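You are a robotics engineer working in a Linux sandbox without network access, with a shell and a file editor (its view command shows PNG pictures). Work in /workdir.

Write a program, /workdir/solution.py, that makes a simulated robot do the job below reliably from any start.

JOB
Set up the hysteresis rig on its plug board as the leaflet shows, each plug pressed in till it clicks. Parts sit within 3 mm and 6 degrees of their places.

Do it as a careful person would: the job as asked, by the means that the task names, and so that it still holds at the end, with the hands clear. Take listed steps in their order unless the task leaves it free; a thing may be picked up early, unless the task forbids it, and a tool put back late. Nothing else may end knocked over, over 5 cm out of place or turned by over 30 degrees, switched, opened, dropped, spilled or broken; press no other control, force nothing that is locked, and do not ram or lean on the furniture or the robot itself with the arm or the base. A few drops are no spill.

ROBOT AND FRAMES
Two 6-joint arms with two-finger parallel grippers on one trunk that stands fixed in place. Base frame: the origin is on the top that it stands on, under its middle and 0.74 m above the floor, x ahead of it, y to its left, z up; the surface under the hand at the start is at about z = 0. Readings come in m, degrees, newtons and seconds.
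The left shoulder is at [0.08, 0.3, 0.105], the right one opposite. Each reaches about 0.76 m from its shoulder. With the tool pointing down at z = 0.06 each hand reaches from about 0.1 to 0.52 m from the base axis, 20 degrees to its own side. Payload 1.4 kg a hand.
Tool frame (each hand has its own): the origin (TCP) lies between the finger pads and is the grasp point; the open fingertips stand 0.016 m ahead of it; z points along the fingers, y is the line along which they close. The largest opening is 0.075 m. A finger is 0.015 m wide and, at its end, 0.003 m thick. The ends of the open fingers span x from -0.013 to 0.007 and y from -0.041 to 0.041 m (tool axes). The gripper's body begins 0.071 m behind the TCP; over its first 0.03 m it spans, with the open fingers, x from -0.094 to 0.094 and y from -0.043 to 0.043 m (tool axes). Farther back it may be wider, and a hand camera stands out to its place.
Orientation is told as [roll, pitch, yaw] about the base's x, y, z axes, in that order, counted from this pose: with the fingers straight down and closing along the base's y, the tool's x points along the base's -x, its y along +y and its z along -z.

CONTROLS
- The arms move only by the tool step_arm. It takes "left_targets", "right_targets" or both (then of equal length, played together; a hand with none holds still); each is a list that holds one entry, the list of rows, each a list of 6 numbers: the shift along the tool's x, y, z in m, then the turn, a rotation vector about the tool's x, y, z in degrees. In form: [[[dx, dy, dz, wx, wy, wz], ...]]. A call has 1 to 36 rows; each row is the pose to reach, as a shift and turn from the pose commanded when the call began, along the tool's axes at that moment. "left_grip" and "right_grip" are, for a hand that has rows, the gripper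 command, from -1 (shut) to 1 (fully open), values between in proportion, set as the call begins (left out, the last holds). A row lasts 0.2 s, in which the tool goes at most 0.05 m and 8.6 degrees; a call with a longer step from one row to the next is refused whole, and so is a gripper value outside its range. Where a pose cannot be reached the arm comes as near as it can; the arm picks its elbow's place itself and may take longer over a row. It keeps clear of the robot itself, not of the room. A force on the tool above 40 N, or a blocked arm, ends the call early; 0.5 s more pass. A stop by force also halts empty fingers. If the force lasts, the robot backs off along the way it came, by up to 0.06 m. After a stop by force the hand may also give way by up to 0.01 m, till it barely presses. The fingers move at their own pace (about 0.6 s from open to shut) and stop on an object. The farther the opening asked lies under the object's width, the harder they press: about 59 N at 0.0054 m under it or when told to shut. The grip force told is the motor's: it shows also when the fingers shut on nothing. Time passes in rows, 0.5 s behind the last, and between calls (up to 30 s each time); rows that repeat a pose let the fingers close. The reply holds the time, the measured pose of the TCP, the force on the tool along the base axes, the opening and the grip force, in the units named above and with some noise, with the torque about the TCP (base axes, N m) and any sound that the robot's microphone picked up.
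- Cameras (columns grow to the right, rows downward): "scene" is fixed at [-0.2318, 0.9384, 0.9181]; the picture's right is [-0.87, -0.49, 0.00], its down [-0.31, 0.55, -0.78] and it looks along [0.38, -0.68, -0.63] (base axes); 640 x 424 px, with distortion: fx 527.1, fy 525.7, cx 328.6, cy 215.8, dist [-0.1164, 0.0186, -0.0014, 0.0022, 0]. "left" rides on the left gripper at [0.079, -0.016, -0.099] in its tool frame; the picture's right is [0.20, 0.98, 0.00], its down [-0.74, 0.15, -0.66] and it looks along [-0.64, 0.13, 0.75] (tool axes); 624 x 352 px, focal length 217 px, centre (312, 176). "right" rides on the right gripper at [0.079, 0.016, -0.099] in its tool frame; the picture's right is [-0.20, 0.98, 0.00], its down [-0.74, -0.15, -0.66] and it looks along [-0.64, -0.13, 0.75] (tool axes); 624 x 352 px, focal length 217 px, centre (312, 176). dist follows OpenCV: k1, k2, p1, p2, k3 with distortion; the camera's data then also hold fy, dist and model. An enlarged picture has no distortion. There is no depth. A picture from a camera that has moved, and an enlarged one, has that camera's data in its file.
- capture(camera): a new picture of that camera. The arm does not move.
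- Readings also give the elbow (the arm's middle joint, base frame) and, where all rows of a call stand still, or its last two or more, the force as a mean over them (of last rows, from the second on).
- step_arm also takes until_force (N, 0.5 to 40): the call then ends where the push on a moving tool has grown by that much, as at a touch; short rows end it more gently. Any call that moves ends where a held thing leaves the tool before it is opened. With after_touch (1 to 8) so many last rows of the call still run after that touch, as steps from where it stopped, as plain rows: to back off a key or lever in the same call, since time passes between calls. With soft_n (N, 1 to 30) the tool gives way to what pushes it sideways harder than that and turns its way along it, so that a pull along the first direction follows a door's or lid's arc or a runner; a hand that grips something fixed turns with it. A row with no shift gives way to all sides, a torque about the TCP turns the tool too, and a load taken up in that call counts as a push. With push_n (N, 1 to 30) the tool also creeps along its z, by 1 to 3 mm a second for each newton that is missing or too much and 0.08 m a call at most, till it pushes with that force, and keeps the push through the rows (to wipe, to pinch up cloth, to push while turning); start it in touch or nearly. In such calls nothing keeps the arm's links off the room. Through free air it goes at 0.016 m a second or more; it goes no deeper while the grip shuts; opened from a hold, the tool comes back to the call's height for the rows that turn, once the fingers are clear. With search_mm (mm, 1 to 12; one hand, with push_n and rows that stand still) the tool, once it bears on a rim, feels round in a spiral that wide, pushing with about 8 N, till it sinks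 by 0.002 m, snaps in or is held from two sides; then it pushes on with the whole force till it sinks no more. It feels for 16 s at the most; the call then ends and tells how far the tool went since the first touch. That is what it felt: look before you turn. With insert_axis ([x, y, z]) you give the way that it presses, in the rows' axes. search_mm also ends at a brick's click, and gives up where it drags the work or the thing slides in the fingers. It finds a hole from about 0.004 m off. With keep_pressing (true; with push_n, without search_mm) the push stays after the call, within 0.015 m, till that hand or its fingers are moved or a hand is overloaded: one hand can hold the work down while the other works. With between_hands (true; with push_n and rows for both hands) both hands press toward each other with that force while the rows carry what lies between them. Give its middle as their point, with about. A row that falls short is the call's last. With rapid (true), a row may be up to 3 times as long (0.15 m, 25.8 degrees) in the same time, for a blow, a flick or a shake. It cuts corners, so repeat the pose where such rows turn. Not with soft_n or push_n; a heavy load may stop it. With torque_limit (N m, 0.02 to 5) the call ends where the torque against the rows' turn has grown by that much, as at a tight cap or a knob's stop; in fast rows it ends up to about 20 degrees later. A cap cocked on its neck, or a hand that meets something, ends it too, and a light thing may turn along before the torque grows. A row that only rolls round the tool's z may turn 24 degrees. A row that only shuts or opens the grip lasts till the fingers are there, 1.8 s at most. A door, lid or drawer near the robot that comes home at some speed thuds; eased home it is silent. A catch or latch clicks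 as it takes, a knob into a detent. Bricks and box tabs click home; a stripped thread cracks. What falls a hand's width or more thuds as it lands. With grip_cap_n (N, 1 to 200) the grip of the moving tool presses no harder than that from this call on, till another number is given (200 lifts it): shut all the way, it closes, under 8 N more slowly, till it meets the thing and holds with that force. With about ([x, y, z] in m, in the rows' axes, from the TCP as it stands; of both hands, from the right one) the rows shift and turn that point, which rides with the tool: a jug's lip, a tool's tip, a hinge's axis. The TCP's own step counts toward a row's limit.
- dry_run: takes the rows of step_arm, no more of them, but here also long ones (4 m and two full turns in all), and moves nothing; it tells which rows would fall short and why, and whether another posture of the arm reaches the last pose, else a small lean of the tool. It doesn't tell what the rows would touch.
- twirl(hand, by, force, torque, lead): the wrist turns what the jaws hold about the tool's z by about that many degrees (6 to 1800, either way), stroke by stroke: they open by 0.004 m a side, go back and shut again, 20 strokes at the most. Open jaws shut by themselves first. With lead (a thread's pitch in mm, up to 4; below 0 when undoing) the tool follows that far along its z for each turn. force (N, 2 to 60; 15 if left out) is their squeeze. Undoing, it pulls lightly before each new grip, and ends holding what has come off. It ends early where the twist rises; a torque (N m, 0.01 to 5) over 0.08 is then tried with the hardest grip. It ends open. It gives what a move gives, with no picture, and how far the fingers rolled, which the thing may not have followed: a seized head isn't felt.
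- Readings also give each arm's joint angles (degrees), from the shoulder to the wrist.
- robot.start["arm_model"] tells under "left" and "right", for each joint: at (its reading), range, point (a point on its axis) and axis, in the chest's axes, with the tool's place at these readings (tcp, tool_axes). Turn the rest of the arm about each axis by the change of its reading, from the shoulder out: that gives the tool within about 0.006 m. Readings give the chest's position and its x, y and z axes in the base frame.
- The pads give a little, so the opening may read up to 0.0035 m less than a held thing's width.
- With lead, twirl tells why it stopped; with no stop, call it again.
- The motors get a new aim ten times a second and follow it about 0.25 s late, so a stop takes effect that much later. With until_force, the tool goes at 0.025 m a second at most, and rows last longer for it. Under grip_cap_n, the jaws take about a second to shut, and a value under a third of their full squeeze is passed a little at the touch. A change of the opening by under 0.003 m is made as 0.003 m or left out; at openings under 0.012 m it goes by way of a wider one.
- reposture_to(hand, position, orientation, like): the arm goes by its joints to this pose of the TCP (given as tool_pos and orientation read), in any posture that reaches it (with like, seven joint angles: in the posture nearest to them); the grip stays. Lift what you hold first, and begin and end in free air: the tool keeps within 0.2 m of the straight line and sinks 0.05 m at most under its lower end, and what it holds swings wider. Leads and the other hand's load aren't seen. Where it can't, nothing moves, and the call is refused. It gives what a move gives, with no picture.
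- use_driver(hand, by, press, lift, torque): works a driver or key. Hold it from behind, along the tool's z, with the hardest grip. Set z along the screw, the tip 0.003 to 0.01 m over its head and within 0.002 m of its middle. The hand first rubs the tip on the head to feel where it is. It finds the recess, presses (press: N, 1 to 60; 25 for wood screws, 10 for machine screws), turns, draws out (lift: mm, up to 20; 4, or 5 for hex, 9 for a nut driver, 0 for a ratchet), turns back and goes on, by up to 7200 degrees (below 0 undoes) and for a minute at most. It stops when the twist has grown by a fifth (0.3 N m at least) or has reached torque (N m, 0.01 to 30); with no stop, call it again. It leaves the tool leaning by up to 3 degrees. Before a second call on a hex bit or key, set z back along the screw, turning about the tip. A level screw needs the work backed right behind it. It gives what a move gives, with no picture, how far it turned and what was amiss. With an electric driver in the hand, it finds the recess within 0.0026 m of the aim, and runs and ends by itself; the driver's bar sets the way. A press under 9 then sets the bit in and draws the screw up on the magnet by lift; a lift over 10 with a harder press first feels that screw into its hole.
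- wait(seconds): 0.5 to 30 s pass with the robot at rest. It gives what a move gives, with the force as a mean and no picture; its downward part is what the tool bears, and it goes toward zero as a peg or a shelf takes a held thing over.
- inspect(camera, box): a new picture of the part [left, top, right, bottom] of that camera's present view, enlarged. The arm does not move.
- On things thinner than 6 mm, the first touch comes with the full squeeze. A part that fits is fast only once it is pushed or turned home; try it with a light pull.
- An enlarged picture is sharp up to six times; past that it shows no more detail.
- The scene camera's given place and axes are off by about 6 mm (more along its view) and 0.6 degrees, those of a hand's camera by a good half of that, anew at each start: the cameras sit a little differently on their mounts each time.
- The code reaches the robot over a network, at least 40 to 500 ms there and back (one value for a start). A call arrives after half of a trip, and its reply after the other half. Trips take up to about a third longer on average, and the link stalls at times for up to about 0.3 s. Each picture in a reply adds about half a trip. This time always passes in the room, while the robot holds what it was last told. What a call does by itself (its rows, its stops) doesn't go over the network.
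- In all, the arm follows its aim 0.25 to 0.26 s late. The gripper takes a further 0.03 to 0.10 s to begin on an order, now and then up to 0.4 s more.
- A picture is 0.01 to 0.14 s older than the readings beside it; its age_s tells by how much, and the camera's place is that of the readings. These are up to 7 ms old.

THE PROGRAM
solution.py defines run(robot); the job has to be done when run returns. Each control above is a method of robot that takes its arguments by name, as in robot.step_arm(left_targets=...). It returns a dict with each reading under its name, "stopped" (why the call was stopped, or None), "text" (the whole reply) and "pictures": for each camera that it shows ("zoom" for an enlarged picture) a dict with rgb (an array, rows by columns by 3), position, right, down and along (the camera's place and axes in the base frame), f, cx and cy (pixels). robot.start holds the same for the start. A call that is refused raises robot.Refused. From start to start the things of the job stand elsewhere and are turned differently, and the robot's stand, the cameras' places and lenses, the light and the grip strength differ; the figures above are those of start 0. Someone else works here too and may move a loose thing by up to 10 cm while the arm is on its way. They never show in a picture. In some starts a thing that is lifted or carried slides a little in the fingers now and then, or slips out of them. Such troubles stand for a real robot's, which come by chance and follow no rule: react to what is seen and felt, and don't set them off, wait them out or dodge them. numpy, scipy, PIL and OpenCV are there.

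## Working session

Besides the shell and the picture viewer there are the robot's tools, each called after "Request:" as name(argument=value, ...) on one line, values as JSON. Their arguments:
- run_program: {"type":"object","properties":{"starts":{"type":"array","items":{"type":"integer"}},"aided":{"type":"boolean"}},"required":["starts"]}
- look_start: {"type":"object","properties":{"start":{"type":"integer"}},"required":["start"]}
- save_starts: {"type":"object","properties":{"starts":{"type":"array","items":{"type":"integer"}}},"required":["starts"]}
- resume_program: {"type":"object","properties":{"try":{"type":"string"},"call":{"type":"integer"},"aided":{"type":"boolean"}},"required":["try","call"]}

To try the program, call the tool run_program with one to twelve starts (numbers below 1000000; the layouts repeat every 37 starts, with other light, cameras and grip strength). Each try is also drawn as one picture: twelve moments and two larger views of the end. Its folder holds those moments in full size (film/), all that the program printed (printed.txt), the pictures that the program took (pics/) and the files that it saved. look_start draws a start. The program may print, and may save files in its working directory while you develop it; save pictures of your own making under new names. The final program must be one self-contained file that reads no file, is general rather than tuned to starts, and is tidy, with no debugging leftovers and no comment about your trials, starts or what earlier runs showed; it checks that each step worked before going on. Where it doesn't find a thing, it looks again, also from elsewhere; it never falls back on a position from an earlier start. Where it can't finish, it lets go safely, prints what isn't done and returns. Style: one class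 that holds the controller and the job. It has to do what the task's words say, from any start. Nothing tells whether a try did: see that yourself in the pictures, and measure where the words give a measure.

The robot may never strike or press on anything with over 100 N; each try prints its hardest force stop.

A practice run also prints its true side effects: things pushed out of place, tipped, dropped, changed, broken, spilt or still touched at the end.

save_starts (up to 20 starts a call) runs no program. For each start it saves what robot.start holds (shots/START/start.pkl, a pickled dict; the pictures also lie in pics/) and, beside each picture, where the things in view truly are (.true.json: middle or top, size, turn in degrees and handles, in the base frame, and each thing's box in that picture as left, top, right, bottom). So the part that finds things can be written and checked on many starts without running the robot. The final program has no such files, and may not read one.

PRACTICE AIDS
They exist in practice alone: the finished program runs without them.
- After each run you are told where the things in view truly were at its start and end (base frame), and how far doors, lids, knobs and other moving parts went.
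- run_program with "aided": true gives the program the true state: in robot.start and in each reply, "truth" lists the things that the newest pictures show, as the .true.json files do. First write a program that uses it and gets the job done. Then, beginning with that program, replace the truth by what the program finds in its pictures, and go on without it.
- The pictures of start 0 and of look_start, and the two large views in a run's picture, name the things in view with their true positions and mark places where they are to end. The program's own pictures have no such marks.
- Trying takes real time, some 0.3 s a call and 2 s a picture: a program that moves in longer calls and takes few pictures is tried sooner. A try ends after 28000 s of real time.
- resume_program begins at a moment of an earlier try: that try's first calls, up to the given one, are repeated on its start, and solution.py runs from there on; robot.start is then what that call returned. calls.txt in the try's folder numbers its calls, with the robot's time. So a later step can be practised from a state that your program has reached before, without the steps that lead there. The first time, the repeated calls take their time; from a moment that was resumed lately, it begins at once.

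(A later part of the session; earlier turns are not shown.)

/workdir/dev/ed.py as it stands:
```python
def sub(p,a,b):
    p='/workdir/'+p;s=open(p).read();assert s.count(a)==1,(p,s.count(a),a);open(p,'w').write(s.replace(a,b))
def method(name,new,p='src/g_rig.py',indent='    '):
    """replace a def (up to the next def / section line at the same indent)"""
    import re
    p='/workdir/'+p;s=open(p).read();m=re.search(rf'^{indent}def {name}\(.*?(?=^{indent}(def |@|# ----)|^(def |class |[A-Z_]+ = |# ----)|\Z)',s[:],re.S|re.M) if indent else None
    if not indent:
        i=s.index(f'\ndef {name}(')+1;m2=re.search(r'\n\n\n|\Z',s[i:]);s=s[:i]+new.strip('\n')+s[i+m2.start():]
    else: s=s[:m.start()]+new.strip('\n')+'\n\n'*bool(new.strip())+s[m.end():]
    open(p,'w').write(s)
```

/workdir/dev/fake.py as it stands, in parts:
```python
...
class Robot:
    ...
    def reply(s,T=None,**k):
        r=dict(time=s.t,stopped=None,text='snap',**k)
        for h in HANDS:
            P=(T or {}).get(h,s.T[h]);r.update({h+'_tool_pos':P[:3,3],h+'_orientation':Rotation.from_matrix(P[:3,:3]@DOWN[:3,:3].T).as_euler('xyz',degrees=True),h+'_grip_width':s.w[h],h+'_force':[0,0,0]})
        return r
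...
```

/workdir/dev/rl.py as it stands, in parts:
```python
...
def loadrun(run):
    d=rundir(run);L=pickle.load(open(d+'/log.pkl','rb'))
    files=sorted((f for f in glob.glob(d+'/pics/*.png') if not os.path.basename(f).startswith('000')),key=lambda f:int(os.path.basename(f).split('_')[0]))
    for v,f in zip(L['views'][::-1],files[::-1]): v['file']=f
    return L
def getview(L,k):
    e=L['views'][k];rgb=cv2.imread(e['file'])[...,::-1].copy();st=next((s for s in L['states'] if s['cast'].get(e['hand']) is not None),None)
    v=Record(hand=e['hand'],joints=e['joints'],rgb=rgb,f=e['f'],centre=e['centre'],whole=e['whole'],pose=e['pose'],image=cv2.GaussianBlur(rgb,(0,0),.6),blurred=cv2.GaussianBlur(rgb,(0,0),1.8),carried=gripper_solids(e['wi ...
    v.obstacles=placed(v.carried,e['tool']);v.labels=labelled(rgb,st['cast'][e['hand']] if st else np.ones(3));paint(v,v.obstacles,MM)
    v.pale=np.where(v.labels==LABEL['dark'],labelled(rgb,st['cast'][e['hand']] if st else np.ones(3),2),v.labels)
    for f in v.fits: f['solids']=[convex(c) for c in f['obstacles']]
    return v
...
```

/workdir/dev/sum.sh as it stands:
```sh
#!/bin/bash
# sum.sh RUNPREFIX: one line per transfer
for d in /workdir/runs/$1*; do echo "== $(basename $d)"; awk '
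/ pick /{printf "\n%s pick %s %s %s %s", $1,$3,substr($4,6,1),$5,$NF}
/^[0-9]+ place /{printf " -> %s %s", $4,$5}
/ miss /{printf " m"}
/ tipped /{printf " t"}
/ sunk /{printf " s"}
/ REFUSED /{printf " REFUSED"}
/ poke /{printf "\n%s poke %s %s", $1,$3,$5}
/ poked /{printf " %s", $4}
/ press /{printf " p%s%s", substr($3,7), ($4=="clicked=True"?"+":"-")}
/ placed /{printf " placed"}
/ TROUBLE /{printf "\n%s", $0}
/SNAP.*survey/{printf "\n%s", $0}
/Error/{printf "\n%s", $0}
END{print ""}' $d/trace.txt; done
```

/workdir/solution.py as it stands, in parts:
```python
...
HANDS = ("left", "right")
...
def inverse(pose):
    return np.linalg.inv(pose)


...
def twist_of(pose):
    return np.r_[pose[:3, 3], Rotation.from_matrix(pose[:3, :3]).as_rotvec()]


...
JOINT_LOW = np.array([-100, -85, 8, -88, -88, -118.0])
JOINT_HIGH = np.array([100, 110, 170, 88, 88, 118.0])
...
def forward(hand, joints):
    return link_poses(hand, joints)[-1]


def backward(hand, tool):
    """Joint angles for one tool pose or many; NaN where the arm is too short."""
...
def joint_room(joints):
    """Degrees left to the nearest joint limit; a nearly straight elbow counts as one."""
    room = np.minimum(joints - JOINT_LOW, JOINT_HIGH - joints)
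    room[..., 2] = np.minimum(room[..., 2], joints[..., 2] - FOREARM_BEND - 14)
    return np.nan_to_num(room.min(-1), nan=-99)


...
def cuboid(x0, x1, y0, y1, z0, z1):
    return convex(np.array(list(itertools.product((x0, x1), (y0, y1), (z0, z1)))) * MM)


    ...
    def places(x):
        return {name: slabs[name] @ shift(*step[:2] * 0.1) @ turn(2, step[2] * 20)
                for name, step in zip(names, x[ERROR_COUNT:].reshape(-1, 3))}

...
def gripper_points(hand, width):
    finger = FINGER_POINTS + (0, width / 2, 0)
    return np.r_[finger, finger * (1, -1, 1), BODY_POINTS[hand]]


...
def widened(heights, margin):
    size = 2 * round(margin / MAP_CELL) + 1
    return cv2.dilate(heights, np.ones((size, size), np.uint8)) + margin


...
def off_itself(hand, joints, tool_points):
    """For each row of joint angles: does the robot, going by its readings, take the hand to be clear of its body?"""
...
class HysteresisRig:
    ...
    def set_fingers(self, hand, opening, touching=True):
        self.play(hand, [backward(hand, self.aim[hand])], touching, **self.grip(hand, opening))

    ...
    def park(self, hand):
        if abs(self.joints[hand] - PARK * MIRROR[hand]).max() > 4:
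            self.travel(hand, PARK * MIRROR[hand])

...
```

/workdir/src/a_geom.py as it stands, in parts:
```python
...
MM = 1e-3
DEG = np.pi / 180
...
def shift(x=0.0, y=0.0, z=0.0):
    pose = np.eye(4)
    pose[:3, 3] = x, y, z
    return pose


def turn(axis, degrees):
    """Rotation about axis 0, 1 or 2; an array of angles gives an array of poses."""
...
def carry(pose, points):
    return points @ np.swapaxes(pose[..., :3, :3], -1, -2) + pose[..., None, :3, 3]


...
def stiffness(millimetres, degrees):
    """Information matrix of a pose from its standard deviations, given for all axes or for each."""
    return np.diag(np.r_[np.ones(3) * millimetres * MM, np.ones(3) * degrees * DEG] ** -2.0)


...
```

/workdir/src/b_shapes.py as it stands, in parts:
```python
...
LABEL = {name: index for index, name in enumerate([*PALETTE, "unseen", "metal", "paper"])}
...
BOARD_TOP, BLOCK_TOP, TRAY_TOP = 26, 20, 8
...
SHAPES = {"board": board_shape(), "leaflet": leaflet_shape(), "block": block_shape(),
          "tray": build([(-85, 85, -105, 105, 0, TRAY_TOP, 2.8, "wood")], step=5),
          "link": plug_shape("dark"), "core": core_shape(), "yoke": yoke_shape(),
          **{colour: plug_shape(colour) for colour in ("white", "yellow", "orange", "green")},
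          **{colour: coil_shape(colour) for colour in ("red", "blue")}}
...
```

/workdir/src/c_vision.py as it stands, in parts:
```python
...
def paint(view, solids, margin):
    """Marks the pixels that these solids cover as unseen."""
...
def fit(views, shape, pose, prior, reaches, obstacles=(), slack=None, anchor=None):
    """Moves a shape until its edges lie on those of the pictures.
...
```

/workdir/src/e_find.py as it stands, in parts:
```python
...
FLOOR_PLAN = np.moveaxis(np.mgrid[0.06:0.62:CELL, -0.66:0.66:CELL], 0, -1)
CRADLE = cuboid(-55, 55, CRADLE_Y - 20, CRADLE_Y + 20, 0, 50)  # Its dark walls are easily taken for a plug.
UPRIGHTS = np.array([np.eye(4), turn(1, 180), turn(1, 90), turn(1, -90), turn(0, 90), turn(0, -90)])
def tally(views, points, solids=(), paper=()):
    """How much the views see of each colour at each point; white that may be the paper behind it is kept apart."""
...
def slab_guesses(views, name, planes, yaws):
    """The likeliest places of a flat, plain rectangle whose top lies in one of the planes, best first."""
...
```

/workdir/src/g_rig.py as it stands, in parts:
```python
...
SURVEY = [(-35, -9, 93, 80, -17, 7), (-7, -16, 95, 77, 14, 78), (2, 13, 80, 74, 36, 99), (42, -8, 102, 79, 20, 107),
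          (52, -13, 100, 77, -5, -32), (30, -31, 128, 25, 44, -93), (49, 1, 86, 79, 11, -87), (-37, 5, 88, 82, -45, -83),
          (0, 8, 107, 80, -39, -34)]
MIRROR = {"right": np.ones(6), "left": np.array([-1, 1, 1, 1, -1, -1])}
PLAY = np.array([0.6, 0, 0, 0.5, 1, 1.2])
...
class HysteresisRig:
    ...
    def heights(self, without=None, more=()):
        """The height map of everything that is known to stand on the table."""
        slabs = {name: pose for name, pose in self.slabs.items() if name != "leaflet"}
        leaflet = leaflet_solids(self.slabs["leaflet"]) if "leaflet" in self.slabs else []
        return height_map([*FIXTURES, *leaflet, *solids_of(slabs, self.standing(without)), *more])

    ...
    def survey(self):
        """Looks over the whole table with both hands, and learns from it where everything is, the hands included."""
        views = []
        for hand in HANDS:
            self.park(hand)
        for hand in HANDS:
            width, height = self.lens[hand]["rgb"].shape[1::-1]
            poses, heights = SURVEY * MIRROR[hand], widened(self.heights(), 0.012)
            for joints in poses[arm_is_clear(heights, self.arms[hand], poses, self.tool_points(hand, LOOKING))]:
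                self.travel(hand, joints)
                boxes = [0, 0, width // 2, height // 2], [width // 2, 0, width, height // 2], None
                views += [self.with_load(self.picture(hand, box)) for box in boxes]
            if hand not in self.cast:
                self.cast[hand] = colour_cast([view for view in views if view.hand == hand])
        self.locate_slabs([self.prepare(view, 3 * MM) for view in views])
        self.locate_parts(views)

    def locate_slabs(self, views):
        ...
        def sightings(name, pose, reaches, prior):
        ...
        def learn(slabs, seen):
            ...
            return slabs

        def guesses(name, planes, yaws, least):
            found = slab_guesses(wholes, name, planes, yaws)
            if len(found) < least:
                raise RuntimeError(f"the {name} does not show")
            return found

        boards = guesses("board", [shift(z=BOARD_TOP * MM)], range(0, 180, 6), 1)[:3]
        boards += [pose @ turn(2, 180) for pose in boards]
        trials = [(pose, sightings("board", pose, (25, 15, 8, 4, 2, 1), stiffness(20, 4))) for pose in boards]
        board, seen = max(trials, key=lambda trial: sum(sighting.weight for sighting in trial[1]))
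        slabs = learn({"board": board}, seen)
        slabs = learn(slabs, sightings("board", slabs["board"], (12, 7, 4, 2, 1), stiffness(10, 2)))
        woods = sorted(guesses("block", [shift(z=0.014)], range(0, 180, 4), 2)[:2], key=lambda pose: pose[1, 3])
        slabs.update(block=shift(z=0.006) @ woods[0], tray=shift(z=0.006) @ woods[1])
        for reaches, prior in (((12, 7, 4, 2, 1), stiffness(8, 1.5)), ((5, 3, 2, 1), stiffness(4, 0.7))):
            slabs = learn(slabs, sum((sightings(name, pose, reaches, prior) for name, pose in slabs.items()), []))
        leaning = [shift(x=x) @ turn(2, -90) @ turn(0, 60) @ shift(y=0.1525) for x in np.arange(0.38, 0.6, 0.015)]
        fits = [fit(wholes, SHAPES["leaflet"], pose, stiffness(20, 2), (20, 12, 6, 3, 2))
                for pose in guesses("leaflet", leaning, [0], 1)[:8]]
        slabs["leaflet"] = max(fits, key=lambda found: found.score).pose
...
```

Request:
run_program(starts=[27,26,34,32])

```text
start 27: the program ran to its end; ended at 82 s after 75 calls; force stops 0; side effects: none; picture: runs/044_start27/film.png
truly, at the start (base frame, m): plug board middle [0.27, -0.138, 0.019], turned -2.0 degrees; ferrite core middle [0.407, 0.221, 0.043], turned 178.0 degrees; red coil middle [0.316, 0.259, 0.028], turned -4.0 degrees; blue coil middle [0.37, 0.148, 0.028], turned 158.0 degrees; ferrite yoke middle [0.21, 0.205, 0.019], turned -6.0 degrees; fuse plug middle [0.303, -0.413, 0.027], turned -89.0 degrees; yellow resistor plug middle [0.237, -0.362, 0.027], turned -89.0 degrees; orange resistor plug middle [0.368, -0.309, 0.027], turned -89.0 degrees; capacitor plug middle [0.302, -0.309, 0.027], turned -89.0 degrees; link plug middle [0.236, -0.31, 0.027], turned -89.0 degrees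; link plug middle [0.237, -0.414, 0.027], turned -89.0 degrees; link plug middle [0.437, -0.389, 0.009], turned 2.0 degrees; link plug middle [0.369, -0.413, 0.027], turned -89.0 degrees; coil board middle [0.304, 0.237, 0.004], turned -102.0 degrees; plug block middle [0.303, -0.361, 0.01], turned -89.0 degrees; hysteresis rig leaflet middle [0.558, -0.218, 0.133], turned -88.0 degrees
truly, at the end (base frame, m): plug board middle [0.27, -0.138, 0.019], turned -2.0 degrees; ferrite core middle [0.407, 0.221, 0.043], turned 178.0 degrees; red coil middle [0.316, 0.259, 0.028], turned -4.0 degrees; blue coil middle [0.37, 0.148, 0.028], turned 158.0 degrees; ferrite yoke middle [0.21, 0.205, 0.019], turned -6.0 degrees; fuse plug middle [0.303, -0.413, 0.027], turned -89.0 degrees; yellow resistor plug middle [0.237, -0.362, 0.027], turned -89.0 degrees; capacitor plug middle [0.302, -0.309, 0.027], turned -89.0 degrees; link plug middle [0.236, -0.31, 0.027], turned -89.0 degrees; link plug middle [0.237, -0.414, 0.027], turned -89.0 degrees; link plug middle [0.149, -0.405, 0.009], turned 30.0 degrees; link plug middle [0.369, -0.413, 0.027], turned -89.0 degrees; blue t-shirt middle [0.237, 0.523, 0.044], its own corners (two of the hem, then the upper outer ends) [[0.143, 0.514, 0.003], [0.247, 0.541, 0.002], [0.156, 0.394, 0.012], [0.168, 0.582, 0.001]], the middle of its top edge [0.347, 0.49, 0.005], 12% lying open; plug block middle [0.303, -0.361, 0.01], turned -89.0 degrees; coil board middle [0.304, 0.237, 0.004], turned -102.0 degrees; hysteresis rig leaflet middle [0.558, -0.218, 0.133], turned -88.0 degrees
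Looking again: the plug board does not show
stopped for debugging
done 0 cpu 10

start 26: the program ran to its end; ended at 644 s after 362 calls; force stops 0; side effects: loop link4 is still touched; picture: runs/044_start26/film.png
truly, at the start (base frame, m): plug board middle [0.306, -0.093, 0.019], turned -173.0 degrees; ferrite core middle [0.457, 0.183, 0.043], turned 36.0 degrees; red coil middle [0.387, 0.197, 0.028], turned -87.0 degrees; blue coil middle [0.311, 0.153, 0.028], turned -86.0 degrees; ferrite yoke middle [0.454, 0.317, 0.022], turned 2.0 degrees; fuse plug middle [0.355, -0.392, 0.027], turned -90.0 degrees; yellow resistor plug middle [0.435, -0.449, 0.009], turned -106.0 degrees; orange resistor plug middle [0.421, -0.288, 0.027], turned -90.0 degrees; capacitor plug middle [0.355, -0.288, 0.027], turned -90.0 degrees; link plug middle [0.289, -0.288, 0.027], turned -90.0 degrees; link plug middle [0.213, -0.397, 0.009], turned 90.0 degrees; link plug middle [0.276, -0.456, 0.009], turned 8.0 degrees; link plug middle [0.383, -0.215, 0.009], turned -143.0 degrees; link plug middle [0.25, -0.236, 0.009], turned -7.0 degrees; coil board middle [0.38, 0.239, 0.004], turned -87.0 degrees; plug block middle [0.355, -0.34, 0.01], turned -90.0 degrees
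truly, at the end (base frame, m): plug board middle [0.306, -0.093, 0.019], turned -173.0 degrees; ferrite core middle [0.457, 0.183, 0.043], turned 36.0 degrees; red coil middle [0.387, 0.197, 0.028], turned -87.0 degrees; blue coil middle [0.311, 0.153, 0.028], turned -86.0 degrees; ferrite yoke middle [0.454, 0.317, 0.022], turned 2.0 degrees; fuse plug middle [0.354, -0.395, 0.027], turned -90.0 degrees; yellow resistor plug middle [0.435, -0.451, 0.009], turned 64.0 degrees; orange resistor plug middle [0.421, -0.291, 0.027], turned -90.0 degrees; capacitor plug middle [0.355, -0.292, 0.027], turned -91.0 degrees; link plug middle [0.359, -0.034, 0.033], turned -173.0 degrees; link plug middle [0.24, -0.049, 0.034], turned -173.0 degrees; link plug middle [0.3, -0.041, 0.033], turned -173.0 degrees; link plug middle [0.402, -0.121, 0.033], turned -173.0 degrees; link plug middle [0.219, -0.144, 0.037], turned -173.0 degrees; blue t-shirt middle [0.287, 0.523, 0.044], its own corners (two of the hem, then the upper outer ends) [[0.193, 0.514, 0.003], [0.297, 0.541, 0.002], [0.206, 0.394, 0.012], [0.218, 0.582, 0.001]], the middle of its top edge [0.397, 0.49, 0.005], 12% lying open; plug block middle [0.354, -0.343, 0.01], turned -90.0 degrees
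Looking again: the arm fell short
stopped for debugging
done 4 cpu 250

start 34: the program ran to its end; ended at 139 s after 95 calls; force stops 0; side effects: loop link3 is still touched; picture: runs/044_start34/film.png
truly, at the start (base frame, m): plug board middle [0.349, 0.062, 0.019], turned -85.0 degrees; ferrite core middle [0.441, 0.282, 0.043], turned 33.0 degrees; red coil middle [0.366, 0.405, 0.028], turned -157.0 degrees; blue coil middle [0.46, 0.438, 0.026], turned -149.0 degrees; ferrite yoke middle [0.271, 0.383, 0.019], turned 25.0 degrees; fuse plug middle [0.354, -0.131, 0.009], turned 108.0 degrees; yellow resistor plug middle [0.212, -0.294, 0.009], turned 155.0 degrees; orange resistor plug middle [0.421, -0.188, 0.027], turned -90.0 degrees; capacitor plug middle [0.355, -0.188, 0.027], turned -90.0 degrees; link plug middle [0.423, -0.379, 0.009], turned 155.0 degrees; link plug middle [0.352, -0.357, 0.009], turned 98.0 degrees; link plug middle [0.224, -0.24, 0.009], turned 96.0 degrees; link plug middle [0.421, -0.24, 0.027], turned -90.0 degrees; link plug middle [0.421, -0.292, 0.027], turned -90.0 degrees; coil board middle [0.376, 0.344, 0.004], turned -93.0 degrees; plug block middle [0.355, -0.24, 0.01], turned -90.0 degrees
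truly, at the end (base frame, m): plug board middle [0.349, 0.062, 0.019], turned -85.0 degrees; ferrite core middle [0.441, 0.282, 0.043], turned 33.0 degrees; red coil middle [0.366, 0.405, 0.028], turned -157.0 degrees; blue coil middle [0.46, 0.438, 0.026], turned -149.0 degrees; ferrite yoke middle [0.271, 0.383, 0.019], turned 25.0 degrees; fuse plug middle [0.354, -0.131, 0.009], turned 108.0 degrees; yellow resistor plug middle [0.212, -0.294, 0.009], turned 155.0 degrees; orange resistor plug middle [0.421, -0.188, 0.027], turned -90.0 degrees; capacitor plug middle [0.355, -0.188, 0.027], turned -90.0 degrees; link plug middle [0.423, -0.379, 0.009], turned 155.0 degrees; link plug middle [0.224, -0.24, 0.009], turned 96.0 degrees; link plug middle [0.287, -0.188, 0.06], turned 91.0 degrees; link plug middle [0.421, -0.292, 0.027], turned -90.0 degrees; plug block middle [0.355, -0.24, 0.01], turned -90.0 degrees; coil board middle [0.376, 0.344, 0.004], turned -93.0 degrees; blue t-shirt middle [0.287, 0.623, 0.044], its own corners (two of the hem, then the upper outer ends) [[0.193, 0.614, 0.003], [0.297, 0.641, 0.002], [0.206, 0.494, 0.012], [0.218, 0.682, 0.001]], the middle of its top edge [0.397, 0.59, 0.005], 12% lying open
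Looking again: there was no way to bring the link plug
stopped for debugging
done 0 cpu 150

start 32: the program ran to its end; ended at 614 s after 381 calls; force stops 0; side effects: none; picture: runs/044_start32/film.png
truly, at the start (base frame, m): plug board middle [0.324, -0.014, 0.019], turned 180.0 degrees; ferrite core middle [0.301, 0.239, 0.043], turned 172.0 degrees; red coil middle [0.378, 0.165, 0.028], turned -164.0 degrees; blue coil middle [0.266, 0.312, 0.025], turned 110.0 degrees; ferrite yoke middle [0.386, 0.289, 0.022], turned 76.0 degrees; fuse plug middle [0.42, -0.47, 0.009], turned -19.0 degrees; yellow resistor plug middle [0.289, -0.34, 0.027], turned -90.0 degrees; orange resistor plug middle [0.482, -0.22, 0.009], turned 18.0 degrees; capacitor plug middle [0.23, -0.316, 0.009], turned -93.0 degrees; link plug middle [0.289, -0.288, 0.027], turned -90.0 degrees; link plug middle [0.289, -0.392, 0.027], turned -90.0 degrees; link plug middle [0.355, -0.34, 0.027], turned -90.0 degrees; link plug middle [0.372, -0.196, 0.009], turned 59.0 degrees; link plug middle [0.421, -0.392, 0.027], turned -90.0 degrees; plug block middle [0.355, -0.34, 0.01], turned -90.0 degrees; coil board middle [0.379, 0.228, 0.004], turned -83.0 degrees
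truly, at the end (base frame, m): plug board middle [0.323, -0.014, 0.019], turned 180.0 degrees; ferrite core middle [0.301, 0.239, 0.043], turned 172.0 degrees; red coil middle [0.378, 0.165, 0.028], turned -164.0 degrees; blue coil middle [0.266, 0.312, 0.025], turned 110.0 degrees; ferrite yoke middle [0.386, 0.289, 0.022], turned 76.0 degrees; fuse plug middle [0.463, -0.055, 0.033], turned 180.0 degrees; yellow resistor plug middle [0.444, 0.038, 0.033], turned 0.0 degrees; orange resistor plug middle [0.482, -0.22, 0.009], turned 18.0 degrees; capacitor plug middle [0.229, -0.316, 0.009], turned -93.0 degrees; link plug middle [0.324, 0.038, 0.033], turned 180.0 degrees; link plug middle [0.384, 0.038, 0.034], turned 0.0 degrees; link plug middle [0.415, -0.054, 0.033], turned 180.0 degrees; link plug middle [0.231, -0.054, 0.034], turned 0.0 degrees; link plug middle [0.264, 0.038, 0.033], turned 0.0 degrees; plug block middle [0.354, -0.339, 0.01], turned -89.0 degrees; blue t-shirt middle [0.287, 0.523, 0.044], its own corners (two of the hem, then the upper outer ends) [[0.193, 0.514, 0.003], [0.297, 0.541, 0.002], [0.206, 0.394, 0.012], [0.218, 0.582, 0.001]], the middle of its top edge [0.397, 0.49, 0.005], 12% lying open
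Looking again: the arm fell short
stopped for debugging
done 7 cpu 121
```

```bash
cd /workdir; bash dev/sum.sh 044_start26; tail -22 runs/044_start26/trace.txt | cut -c1-280; echo; tail -8 runs/044_start32/trace.txt | cut -c1-330; echo; grep -v "move\|pict" runs/044_start34/trace.txt | tail -12 | cut -c1-400; cat dev/rl.py; cat dev/t22.py
```

```text
== 044_start26

0 SNAP 0 survey
75 pick link r cost=2.32 on=block -> cost=1.01 on=board p16+ placed
128 pick link r cost=10.3 on=None -> cost=8.35 on=None
179 pick link l cost=5.85 on=None -> cost=1.8 on=board p20+ placed
235 pick link r cost=8.64 on=None -> cost=5.02 on=block placed
281 pick link r cost=2.32 on=block -> cost=1.01 on=board p16+ placed
315 pick link r cost=12 on=None -> cost=10.1 on=None
366 pick link r cost=8.62 on=None -> cost=5.01 on=block m m m m m m m m m m m m REFUSED -> cost=11.8 on=None
512 pick link r cost=8.88 on=None -> cost=5.2 on=block placed
546 pick link r cost=2.3 on=block -> cost=1 on=board p12+ placed
575 pick link r cost=11 on=None -> cost=8.03 on=None
610 pick link r cost=5.53 on=None -> cost=1.47 on=board
644 TROUBLE the arm fell short 
623  fit 131  link 0.73 n47 c1.00 [ 0.7  0.6 -0.5 -0.1 -0.1  0.1]
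624   move r 1 T [ 0.1  0.2  0.4  0.1 -0.3  0.1] F [-0.3  1.9  0.7] w35.3  
626   move r 4  [-0.3  0.1 -0.7  0.1 -0.3  0.2] F [ 0.5  0.9 -2.4] w35.3  
626   pict 132 r [-0.2  0.6 -0.1  0.  -0.2  0.1]
626  fit 132 held(0.00) link 0.71 n54 c1.00 [ 0.2 -0.5  0.7  0.1  0.1 -0. ]
626 place link cost=1.47 on=board goal=True pose=[ 223 -137   26] z[0. 0. 1.] x[1.  0.1 0. ] tool=[ 214 -138   52] z[ 0.6  0.1 -0.8] x[0.8 0.1 0.6]
626 SNAP 354 insert
636   move r 32  [0.3 2.1 0.4 0.3 0.3 0.2] F [1.  0.7 0.7] w35.3  
636   pict 133 r [0.1 1.9 0.3 0.1 0.3 0.1]
636  fit 133 held(0.03) link 0.84 n54 c0.90 [-0.1  0.5  0.1  0.  -0.1 -0.1]
636  fit 133  board 0.83 n118 c1.00 [-1.6  2.  -0.2  0.   0.1  0.3]
638   move r 5  [ 0.5  0.   0.5 -0.5 -0.2  0.3] F [-1.4  1.7  0.5] w35.3  
638   pict 134 r [ 0.2  0.1  0.6 -0.4 -0.1  0.1]
638  fit 134 held(0.03) link 0.84 n54 c0.90 [-0.1  0.5  0.1  0.  -0.  -0.1]
638  fit 134  board 0.86 n116 c1.00 [-0.2  0.5 -0.3  0.1  0.1 -0.1]
638 line up distance=0.81 angle=0.304
640   move r 5 T [-0.1 -0.   0.3 -0.5 -0.1  0.2] F [-1.1 -0.2  1.9] w35.3  
641   move r 4 T [ 0.2  0.1  1.4 -0.1 -0.4  0.1] F [-1.8 -0.8  5.1] w35.3  
641 feel height=7 lag=1.42
643   move r 6 T [ 9.3  2.6 14.2  1.  -5.1 -0.8] F [-6.   0.  11.3] w35.3  
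644   move r 4 T [14.9  5.  21.4  1.8 -7.5 -1.2] F [-5.  -0.1 12. ] w35.3  right hand out of reach, approached as far as the arm can: row 1 (row 1: the arm would meet the robot's body; short by 0.003 m and 1.0 degrees)
644 TROUBLE the arm fell short 

611   move r 13  [-2.  -0.2 -0.7 -0.4  0.  -0.4] F [1.2 0.2 0.7] w42.1  
611   pict 136 r [-1.5 -0.2 -0.5 -0.2  0.  -0.3]
611  fit 136  green 0.76 n73 c1.00 [ 0.7 -0.6  0.7  0.2  0.2 -0.2]
613   move r 3  [-1.7 -1.2  2.1 -0.2 -0.  -0.4] F [0.6 0.6 0.7] w42.1  
613   pict 137 r [-1.2 -1.   1.6 -0.  -0.  -0.3]
613  fit 137  green 0.75 n73 c1.00 [0.1 0.2 0.6 0.2 0.2 0.1]
614   move r 2  [-1.8 -1.6  4.2 -0.1  0.1 -0.4] F [-0.2 -0.5  1.3] w42.1  right hand out of reach, approached as far as the arm can: row 1 (row 1: the arm would meet the robot's body; short by 0.003 m and 0.0 degrees)
614 TROUBLE the arm fell short 

127  fit 58 held(0.02) link 0.45 n68 c0.95 [ 0.7 -0.   0.   0.  -0.1  0.1]
127  fit 58  block 0.61 n61 c1.00 [ 0.3  0.4  0.7  0.3 -0.2  0.2]
130  fit 59 held(-0.06) link 0.51 n72 c0.89 [ 0.6 -0.   0.   0.  -0.2  0.1]
130  fit 59  block 0.52 n47 c1.00 [ 0.5  0.5 -0.5  0.2 -0.1 -0.1]
130 line up distance=1.44 angle=0.418
134 feel height=7 lag=5.12
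135  fit 60 held(-0.05) link 0.47 n72 c0.78 [ 0.5  0.   0.1  0.  -0.2  0.1]
135  fit 60  block 0.61 n38 c1.00 [-0.8 -3.4  1.3  0.8 -0.  -0.4]
135 sunk aimed=[0. 0. 0.] at=[-3.  -0.9  0.4] off=[-4.4  0.  -0.8]
138 REFUSED link lag=9.07
139 SNAP 95 transfer
139 TROUBLE there was no way to bring the link plug 
# run-log helpers: load(run) -> log with views (rgb, pose, fits)
exec(open('/workdir/dev/lib.py').read())
def rundir(run): return sorted(glob.glob(f'/workdir/runs/{run}*'))[0] if not os.path.isdir(f'/workdir/runs/{run}') else f'/workdir/runs/{run}'
def loadrun(run):
    d=rundir(run);L=pickle.load(open(d+'/log.pkl','rb'))
    files=sorted((f for f in glob.glob(d+'/pics/*.png') if not os.path.basename(f).startswith('000')),key=lambda f:int(os.path.basename(f).split('_')[0]))
    for v,f in zip(L['views'][::-1],files[::-1]): v['file']=f
    return L
def getview(L,k):
    e=L['views'][k];rgb=cv2.imread(e['file'])[...,::-1].copy();st=next((s for s in L['states'] if s['cast'].get(e['hand']) is not None),None)
    v=Record(hand=e['hand'],joints=e['joints'],rgb=rgb,f=e['f'],centre=e['centre'],whole=e['whole'],pose=e['pose'],image=cv2.GaussianBlur(rgb,(0,0),.6),blurred=cv2.GaussianBlur(rgb,(0,0),1.8),carried=gripper_solids(e['width']),tool=e['tool'],fits=e['fits'],width=e['width'])
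    v.obstacles=placed(v.carried,e['tool']);v.labels=labelled(rgb,st['cast'][e['hand']] if st else np.ones(3));paint(v,v.obstacles,MM)
    v.pale=np.where(v.labels==LABEL['dark'],labelled(rgb,st['cast'][e['hand']] if st else np.ones(3),2),v.labels)
    for f in v.fits: f['solids']=[convex(c) for c in f['obstacles']]
    return v
def overlay(v,S=2,gamma=.7):
    im=cv2.resize((255*(v.rgb[...,::-1]/255.)**gamma).astype('u1'),None,fx=S,fy=S,interpolation=cv2.INTER_CUBIC)
    for fi in v.fits:
        f=features(v,SHAPES[fi['kind']],fi['pose'],fi['solids']+v.obstacles);px,_=project(v,carry(inverse(v.pose)@fi['pose'],f.point))
        for p,k in zip(px,f.kind): cv2.circle(im,tuple(np.round(((p+.5)*S-.5)*16).astype(int)),16,[(255,0,255),(255,255,0),(0,255,0),(0,0,255)][int(k)],-1,cv2.LINE_AA,4)
    return im
exec(open('/workdir/dev/t20.py').read().split("if __name__")[0])
# t22.py RUN[:n] ...: redo a parts search; compare with the last search of that survey
for a in sys.argv[1:]:
    run,n=(a.split(':')+['0'])[:2];L=loadrun(run);views,st,prev=survey_views(L,int(n));slabs=st['slabs']
    known=[Record(**p) for p in st['parts'] if p['goal'] is not None or p['held']]
    former=[Record(**p) for p in prev['parts'] if p['goal'] is None and not p['held']] if prev else []
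    t=time.time();col=colour_map(views,slabs,known);found=find_parts(views,col,slabs,known,former,np.random.default_rng(0));out=[]
    old=[Record(**p) for p in st['parts'] if p['goal'] is None and not p['held']]
    for p in found:
        o=min((q for q in old if q.kind==p.kind),key=lambda q:np.linalg.norm(middle_of(q)-middle_of(p)),default=None)
        d=np.linalg.norm(middle_of(o)-middle_of(p))*1000 if o else 999
        same=o and abs(abs(o.pose[:3,2]@p.pose[:3,2])-1)<.02 and (o.pose[:3,2]@p.pose[:3,2]>0 or p.kind in COILS)
        if p.merit<.55 or d>3 or not same or abs(o.merit-p.merit)>.12: out.append(f"{p.kind}{'^'*bool(p.on)} {o.merit if o else 0:.2f}>{p.merit:.2f}"+(f"{(middle_of(p)*1000).round().astype(int)}d{d:.0f}{'' if same else 'TURNED'}" if d>3 or not same else ''))
    print(a,len(known+found),f'{time.time()-t:.0f}s',*out,sep=' | ',flush=True)
```

```bash
cd /workdir; export OMP_NUM_THREADS=1; cat dev/t20.py | head -20; cat > dev/t23.py <<'E'
exec(open('/workdir/dev/rl.py').read())
# t23.py RUN: board guesses of the first survey
run=sys.argv[1];L=loadrun(run);n=sum(v['state']==0 for v in L['views']);views=[getview(L,k) for k in range(n)]
for v in views: paint(v,v.obstacles,3*MM)
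wholes=[v for v in views if v.whole];print(n,len(wholes))
for g in slab_guesses(wholes,'board',[shift(z=BOARD_TOP*MM)],range(0,180,6)): print((g[:2,3]*1000).round(),round(np.arctan2(g[1,0],g[0,0])/DEG))
cell=.007;grid=np.moveaxis(np.mgrid[-0.1:0.75:cell,-0.75:0.75:cell,0:1],0,-1)[:,:,0]
c=tally(wholes,carry(shift(z=.026),grid.reshape(-1,3)));e=((c[:,LABEL['white']]-c[:,LABEL['table']])/(c.sum(1)+.2)).reshape(grid.shape[:2])
cv2.imwrite('/workdir/viz/f.png',cv2.resize(((e[::-1,::-1]+1)*127).astype('u1'),None,fx=5,fy=5,interpolation=cv2.INTER_NEAREST))
E
python dev/t23.py 044_start27; ls dev; grep -l dry_run dev/* old/* 2>/dev/null
```

```text
exec(open('/workdir/dev/rl.py').read())
# t20.py RUN n: redo the n-th 'parts' search of a run offline
def survey_views(L,n):
    ks=[i for i,s in enumerate(L['states']) if s['tag']=='parts'];k=ks[n];st=L['states'][k]
    j=k
    while j>0 and L['states'][j-1]['tag']=='parts': j-=1
    first=L['states'][j-1]['views'] if j else 0
    views=[]
    for i in range(first,st['views']):
        v=getview(L,i);v.index=i;arm=arm_errors(st['errors'],v.hand);tool=true_tool(arm,v.joints);v.pose=tool@st['mounts'][v.hand]@arm.mount;v.obstacles=placed(v.carried,tool);paint(v,v.obstacles,3*MM);views.append(v)
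    prev=L['states'][j-1] if j else None
    return views,st,prev
if __name__=='__main__' and len(sys.argv)>2:
    L=loadrun(sys.argv[1]);views,st,prev=survey_views(L,int(sys.argv[2]));slabs=st['slabs']
    known=[Record(**p) for p in st['parts'] if p['goal'] is not None or p['held']]
    former=[Record(**p) for p in prev['parts'] if p['goal'] is None and not p['held']] if prev else []
    t=time.time();col=colour_map(views,slabs,known);found=find_parts(views,col,slabs,known,former,np.random.default_rng(0))
    print(len(views),round(time.time()-t),*(f"{p.kind}{'^'*bool(p.on)}:{p.merit:.2f}{(middle_of(p)*1000).round().astype(int)}" for p in found))
54 18
[ 216. -148.] 0
[ 419. -127.] 18
[-141.  307.] 0
[237. 552.] 102
[ 279. -288.] 90
[328. 216.] 0
[ -92. -323.] 24
at.py
b1.py
b2.py
b3.py
b4.py
b5.py
base.py
build.sh
c1.py
c2.py
c3.py
c4.py
c5.py
c6.py
crop.py
dbg.py
e1.py
ed.py
fake.py
fitarm.py
kin.py
l1.py
lab.py
lib.py
mkstate.py
mont.py
off.py
p1.py
p2.py
p3.py
pnp.py
r1.py
rect.py
resume.sh
rl.py
show.py
shw.py
sum.sh
t1.py
t10.py
t11.py
t12.py
t13.py
t14.py
t15.py
t16.py
t17.py
t18.py
t19.py
t2.py
t20.py
t21.py
t22.py
t23.py
t3.py
t4.py
t5.py
t6.py
t7.py
t8.py
t9.py
tr.sh
unused.py
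v1.py
v2.py
v3.py
v4.py
v5.py
v6.py
v7.py
v8.py
v9.py
x1.py
x10.py
x11.py
x12.py
x13.py
x14.py
x15.py
x2.py
x3.py
x4.py
x5.py
x6.py
x7.py
x8.py
x9.py
```

View /workdir/viz/f.png

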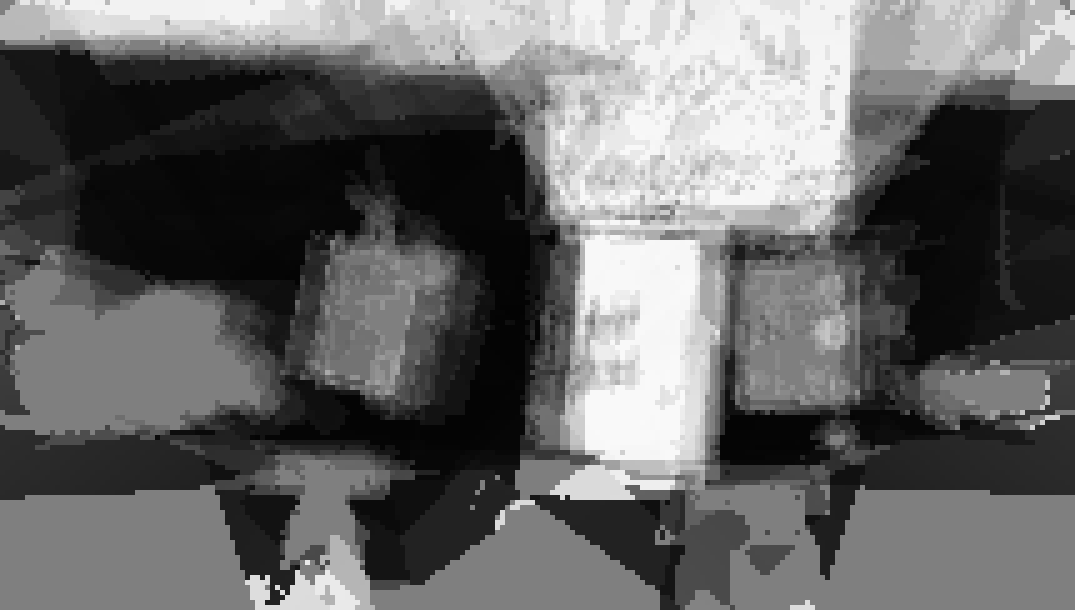

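```bash
cd /workdir; export OMP_NUM_THREADS=1; cat > dev/t24.py <<'E'
exec(open('/workdir/dev/rl.py').read())
# t24.py RUN..: weights of shifted board guesses in the first survey
for run in sys.argv[1:]:
    L=loadrun(run);views=[getview(L,k) for k in range(54)]
    for v in views: paint(v,v.obstacles,3*MM)
    wholes=[v for v in views if v.whole]
    g=slab_guesses(wholes,'board',[shift(z=BOARD_TOP*MM)],range(0,180,6))[0];t=time.time();print(run,(g[:2,3]*1000).round(),round(np.arctan2(g[1,0],g[0,0])/DEG))
    for way in (0,180):
        for y in (-.035,0,.035):
            row=[]
            for x in (-.07,-.035,0,.035,.07):
                f=[fit([v],SHAPES['board'],g@shift(x,y)@turn(2,way),stiffness(20,4),(25,15,8,4,2,1)) for v in wholes]
                f=[a for a in f if a.count>50 and a.score>.4];row.append(f"{len(f):2d}/{sum((a.score-.4)*a.count for a in f):4.0f}")
            print(way,y,*row,sep='  ')
    print(round(time.time()-t),'s')
E
python dev/t24.py 044_start27 044_start26 042_start41 042_start61
```

```text
044_start27 [ 216. -148.] 0
0  -0.035   0/   0   0/   0   0/   0   1/ 194   0/   0
0  0   0/   0   0/   0   1/  14   6/ 761   5/ 364
0  0.035   0/   0   0/   0   1/  13   3/ 445   1/  21
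180  -0.035   0/   0   0/   0   0/   0   0/   0   0/   0
180  0   0/   0   0/   0   0/   0   2/  12   1/   4
180  0.035   0/   0   0/   0   0/   0   0/   0   0/   0
11 s
044_start26 [ 300. -106.] 6
0  -0.035   0/   0   0/   0   1/   4   1/   0   0/   0
0  0   0/   0   0/   0   0/   0   0/   0   0/   0
0  0.035   0/   0   0/   0   0/   0   0/   0   0/   0
180  -0.035   0/   0   0/   0   4/ 424   1/   2   0/   0
180  0   0/   0   3/  43  10/1606   2/ 289   0/   0
180  0.035   0/   0   0/   0   2/ 315   0/   0   0/   0
11 s
042_start41 [377.  55.] 90
0  -0.035   0/   0   1/   6   2/  13   0/   0   0/   0
0  0   0/   0   0/   0   0/   0   0/   0   0/   0
0  0.035   0/   0   0/   0   0/   0   0/   0   0/   0
180  -0.035   0/   0   2/  16   3/ 234   2/ 321   0/   0
180  0   0/   0   4/ 475  11/1187   0/   0   0/   0
180  0.035   0/   0   0/   0   0/   0   0/   0   0/   0
11 s
042_start61 [258. -22.] 6
0  -0.035   1/   6   0/   0   3/ 527   0/   0   0/   0
0  0   1/   3   0/   0   8/1041   0/   0   0/   0
0  0.035   0/   0   0/   0   1/  96   0/   0   0/   0
180  -0.035   0/   0   0/   0   0/   0   0/   0   0/   0
180  0   0/   0   1/   0   0/   0   0/   0   0/   0
180  0.035   0/   0   0/   0   0/   0   0/   0   0/   0
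10 s
```

```bash
cd /workdir; export OMP_NUM_THREADS=1; python - <<'E'
exec(open('/workdir/dev/ed.py').read())
sub('src/g_rig.py','''        boards = guesses("board", [shift(z=BOARD_TOP * MM)], range(0, 180, 6), 1)[:3]
        boards += [pose @ turn(2, 180) for pose in boards]
        trials = [(pose, sightings("board", pose, (25, 15, 8, 4, 2, 1), stiffness(20, 4))) for pose in boards]
        board, seen = max(trials, key=lambda trial: sum(sighting.weight for sighting in trial[1]))
        slabs = learn({"board": board}, seen)
''','''        boards, trials = guesses("board", [shift(z=BOARD_TOP * MM)], range(0, 180, 6), 1)[:3], []
        for nudge, guess, way in itertools.product(NUDGES, boards, (0, 180)):
            pose = guess @ shift(*nudge) @ turn(2, way)
            seen = sightings("board", pose, (25, 15, 8, 4, 2, 1), stiffness(20, 4))
            trials.append((sum(sighting.weight for sighting in seen), pose, seen))
            if trials[-1][0] > 600:
                break
        _, board, seen = max(trials, key=lambda trial: trial[0])
        slabs = learn({"board": board}, seen)
''')
sub('src/e_find.py','''CRADLE = cuboid(''','''# White things beside the white board draw the first guess at its place aside.
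NUDGES = sorted(itertools.product((0, -0.03, 0.03, -0.06, 0.06), (0, -0.03, 0.03)), key=np.linalg.norm)
CRADLE = cuboid(''')
sub('src/g_rig.py','''            poses, heights = SURVEY * MIRROR[hand], widened(self.heights(), 0.012)
''','''            poses, heights = SURVEY * MIRROR[hand], widened(self.heights(), 0.012)
            if hand in self.cast:
                poses = poses + self.rng.uniform(-1, 1, poses.shape) * SURVEY_CHANGE
''')
sub('src/g_rig.py','''MIRROR = {''','''SURVEY_CHANGE = (5, 0, 0, 0, 0, 8)  # Each further survey looks from somewhat other places.
MIRROR = {''')
E
cat dev/build.sh dev/resume.sh; cat > dev/y1.py <<'E'
def experiment(rig):
    hand='right';rng=np.random.default_rng(1);base=rig.read[hand]
    for k in range(10):
        while True:
            q=rng.uniform(JOINT_LOW,JOINT_HIGH);T=forward(hand,q)
            if T[2,2]<-.4 and 0<T[2,3]<.15 and .08<T[0,3]<.3 and joint_room(q)>3 and abs(backward(hand,T)-q).max()<.1: break
        row=twist_of(inverse(base)@T)/(1,1,1,DEG,DEG,DEG);t=time.time()
        r=rig.robot.dry_run(right_targets=[[row.tolist()]])
        print(q.round(),off_itself(hand,q[None],gripper_points(hand,.075)),[k for k in r if k not in rig.reply],r['text'][:420].replace('\n','|'))
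E
bash dev/build.sh debug 1 0; cat dev/y1.py >> solution.py
```

```text
#!/bin/bash
# usage: build.sh debug [STOP_AT] | final | files...
cd /workdir
if [ "$1" = debug ]; then cat src/[a-g]_*.py dev/dbg.py | sed "s/^STOP_AT = .*/STOP_AT = ${2:-4}/;s/^FIRST_STEP = .*/FIRST_STEP = ${3:-0}/" > solution.py
elif [ "$1" = final ]; then cat src/[a-g]_*.py | sed '/#D$/d' > solution.py
else cat "$@" > solution.py; fi
python -c "import ast;ast.parse(open('solution.py').read())"; python -m pyflakes solution.py 2>/dev/null | head
#!/bin/bash
# resume.sh RUN CALL [STOP_AT] [experiment file]: builds a debug solution that starts from that snapshot
cd /workdir; bash dev/build.sh debug ${3:-2}
python - <<P
import base64
s=open('solution.py').read().replace('RESUME = None','RESUME = '+repr(base64.b85encode(open('runs/$1/snap_$2.z','rb').read())))
open('solution.py','w').write(s+'\n'+(open('$4').read() if '$4' else ''))
print(len(s))
P
```

Request:
run_program(starts=[1])

```text
start 1: the program ran to its end; ended at 2 s after 10 calls; force stops 0; side effects: none; picture: runs/045_start1/film.png
truly, at the start (base frame, m): plug board middle [0.38, -0.094, 0.019], turned -86.0 degrees; ferrite core middle [0.446, 0.119, 0.043], turned 159.0 degrees; red coil middle [0.363, 0.267, 0.028], turned 80.0 degrees; blue coil middle [0.285, 0.288, 0.025], turned 87.0 degrees; ferrite yoke middle [0.245, 0.182, 0.019], turned 134.0 degrees; fuse plug middle [0.355, -0.442, 0.027], turned -90.0 degrees; yellow resistor plug middle [0.289, -0.39, 0.027], turned -90.0 degrees; orange resistor plug middle [0.352, -0.284, 0.009], turned -115.0 degrees; capacitor plug middle [0.42, -0.282, 0.009], turned -103.0 degrees; link plug middle [0.289, -0.338, 0.027], turned -90.0 degrees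; link plug middle [0.289, -0.442, 0.027], turned -90.0 degrees; link plug middle [0.264, -0.517, 0.009], turned -75.0 degrees; link plug middle [0.421, -0.39, 0.027], turned -90.0 degrees; link plug middle [0.502, -0.325, 0.009], turned 4.0 degrees; plug block middle [0.355, -0.39, 0.01], turned -90.0 degrees; coil board middle [0.355, 0.19, 0.004], turned -90.0 degrees
truly, at the end (base frame, m): plug board middle [0.38, -0.094, 0.019], turned -86.0 degrees; ferrite core middle [0.446, 0.119, 0.043], turned 159.0 degrees; red coil middle [0.363, 0.267, 0.028], turned 80.0 degrees; blue coil middle [0.285, 0.288, 0.025], turned 87.0 degrees; ferrite yoke middle [0.245, 0.182, 0.019], turned 134.0 degrees; fuse plug middle [0.355, -0.442, 0.027], turned -90.0 degrees; yellow resistor plug middle [0.289, -0.39, 0.027], turned -90.0 degrees; orange resistor plug middle [0.352, -0.284, 0.009], turned -115.0 degrees; capacitor plug middle [0.42, -0.282, 0.009], turned -103.0 degrees; link plug middle [0.289, -0.338, 0.027], turned -90.0 degrees; link plug middle [0.289, -0.442, 0.027], turned -90.0 degrees; link plug middle [0.264, -0.517, 0.009], turned -75.0 degrees; link plug middle [0.421, -0.39, 0.027], turned -90.0 degrees; link plug middle [0.502, -0.325, 0.009], turned 4.0 degrees; plug block middle [0.355, -0.39, 0.01], turned -90.0 degrees; coil board middle [0.355, 0.19, 0.004], turned -90.0 degrees
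[-79.  38.  70.  40.  27. -16.] [ True] ['every row is in reach'] every row is in reach
[   1.  -70.  159.   80.   -2. -105.] [False] ['right hand would fall short'] right hand would fall short: row 1 (row 1: the arm would meet the robot's body; short by 0.07 m and 25.0 degrees; no clear posture reaches the last pose from here)
[-27.  16. 134.  51.  58. -50.] [ True] ['every row is in reach'] every row is in reach
[ 43.  11. 117.  78. -47. -23.] [ True] ['every row is in reach'] every row is in reach
[-39. -78. 161.  44. -22.  89.] [ True] ['every row is in reach'] every row is in reach
[ 42. -45. 162.   0.  -8. -59.] [ True] ['every row is in reach'] every row is in reach
[-18.   8. 135.  82. -45. -86.] [ True] ['right hand would fall short'] right hand would fall short: row 1 (row 1: joint 4 at its end (1 is at the shoulder); short by 0.169 m and 114.0 degrees; another posture of the arm reaches the last pose)
[ 77. -23. 129.  60.  18.  52.] [ True] ['every row is in reach'] every row is in reach
[ 24. -27. 145.  79.   8. -11.] [False] ['right hand would fall short'] right hand would fall short: row 1 (row 1: the arm would meet the robot's body; short by 0.073 m and 5.0 degrees; no clear posture reaches the last pose from here)
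[-77.  50.  55.  51.  11.  10.] [ True] ['every row is in reach'] every row is in reach
done 0 cpu 3
```

```bash
cd /workdir; cat > dev/y1.py <<'E'
def experiment(rig):
    seed=int(abs(rig.reply['left_tool_pos'][0]*1e4+rig.reply['right_tool_pos'][2]*1e7+rig.reply['left_force'][0]*10));rng=np.random.default_rng(seed);out=[];t0=time.time()
    for h in HANDS: rig.park(h)
    for hand in HANDS:
      for width in (0.018,0.05):
        rig.set_fingers(hand,width);rig.set_fingers(hand,width);base=rig.aim[hand];q0=backward(hand,base);pts=gripper_points(hand,width)
        q=rng.uniform(JOINT_LOW,JOINT_HIGH,(400000,6));T=forward(hand,q)
        q=q[(T[:,2,2]<-.35)&(T[:,2,3]>0.005)&(T[:,2,3]<.17)&(T[:,0,3]>.09)&(T[:,0,3]<.36)&(abs(T[:,1,3])<.55)&(joint_room(q)>1.5)&(abs(backward(hand,T)-q).max(1)<.1)]
        q=q[carry(forward(hand,q),pts)[...,2].min(1)>-.005]
        votes=sum(off_itself(hand,q+rng.normal(0,5,q.shape),pts)*1 for _ in range(6))
        q=np.r_[q[:200],q[(votes>0)&(votes<6)][-400:]]
        for j in q:
            rows=[(twist_of(inverse(base)@forward(hand,q0+(j-q0)*s))/(1,1,1,DEG,DEG,DEG)).tolist() for s in (.2,.4,.6,.8,1)]
            try: text=rig.robot.dry_run(**{hand+'_targets':[rows]})['text']
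            except Exception as e: text='REFUSED '+str(e)
            out.append((hand,width,j,text))
    pickle.dump(out,open('dry.pkl','wb'));print(len(out),round(time.time()-t0))
E
bash dev/build.sh debug 1 0; cat dev/y1.py >> solution.py
```

```text
(no output)
```

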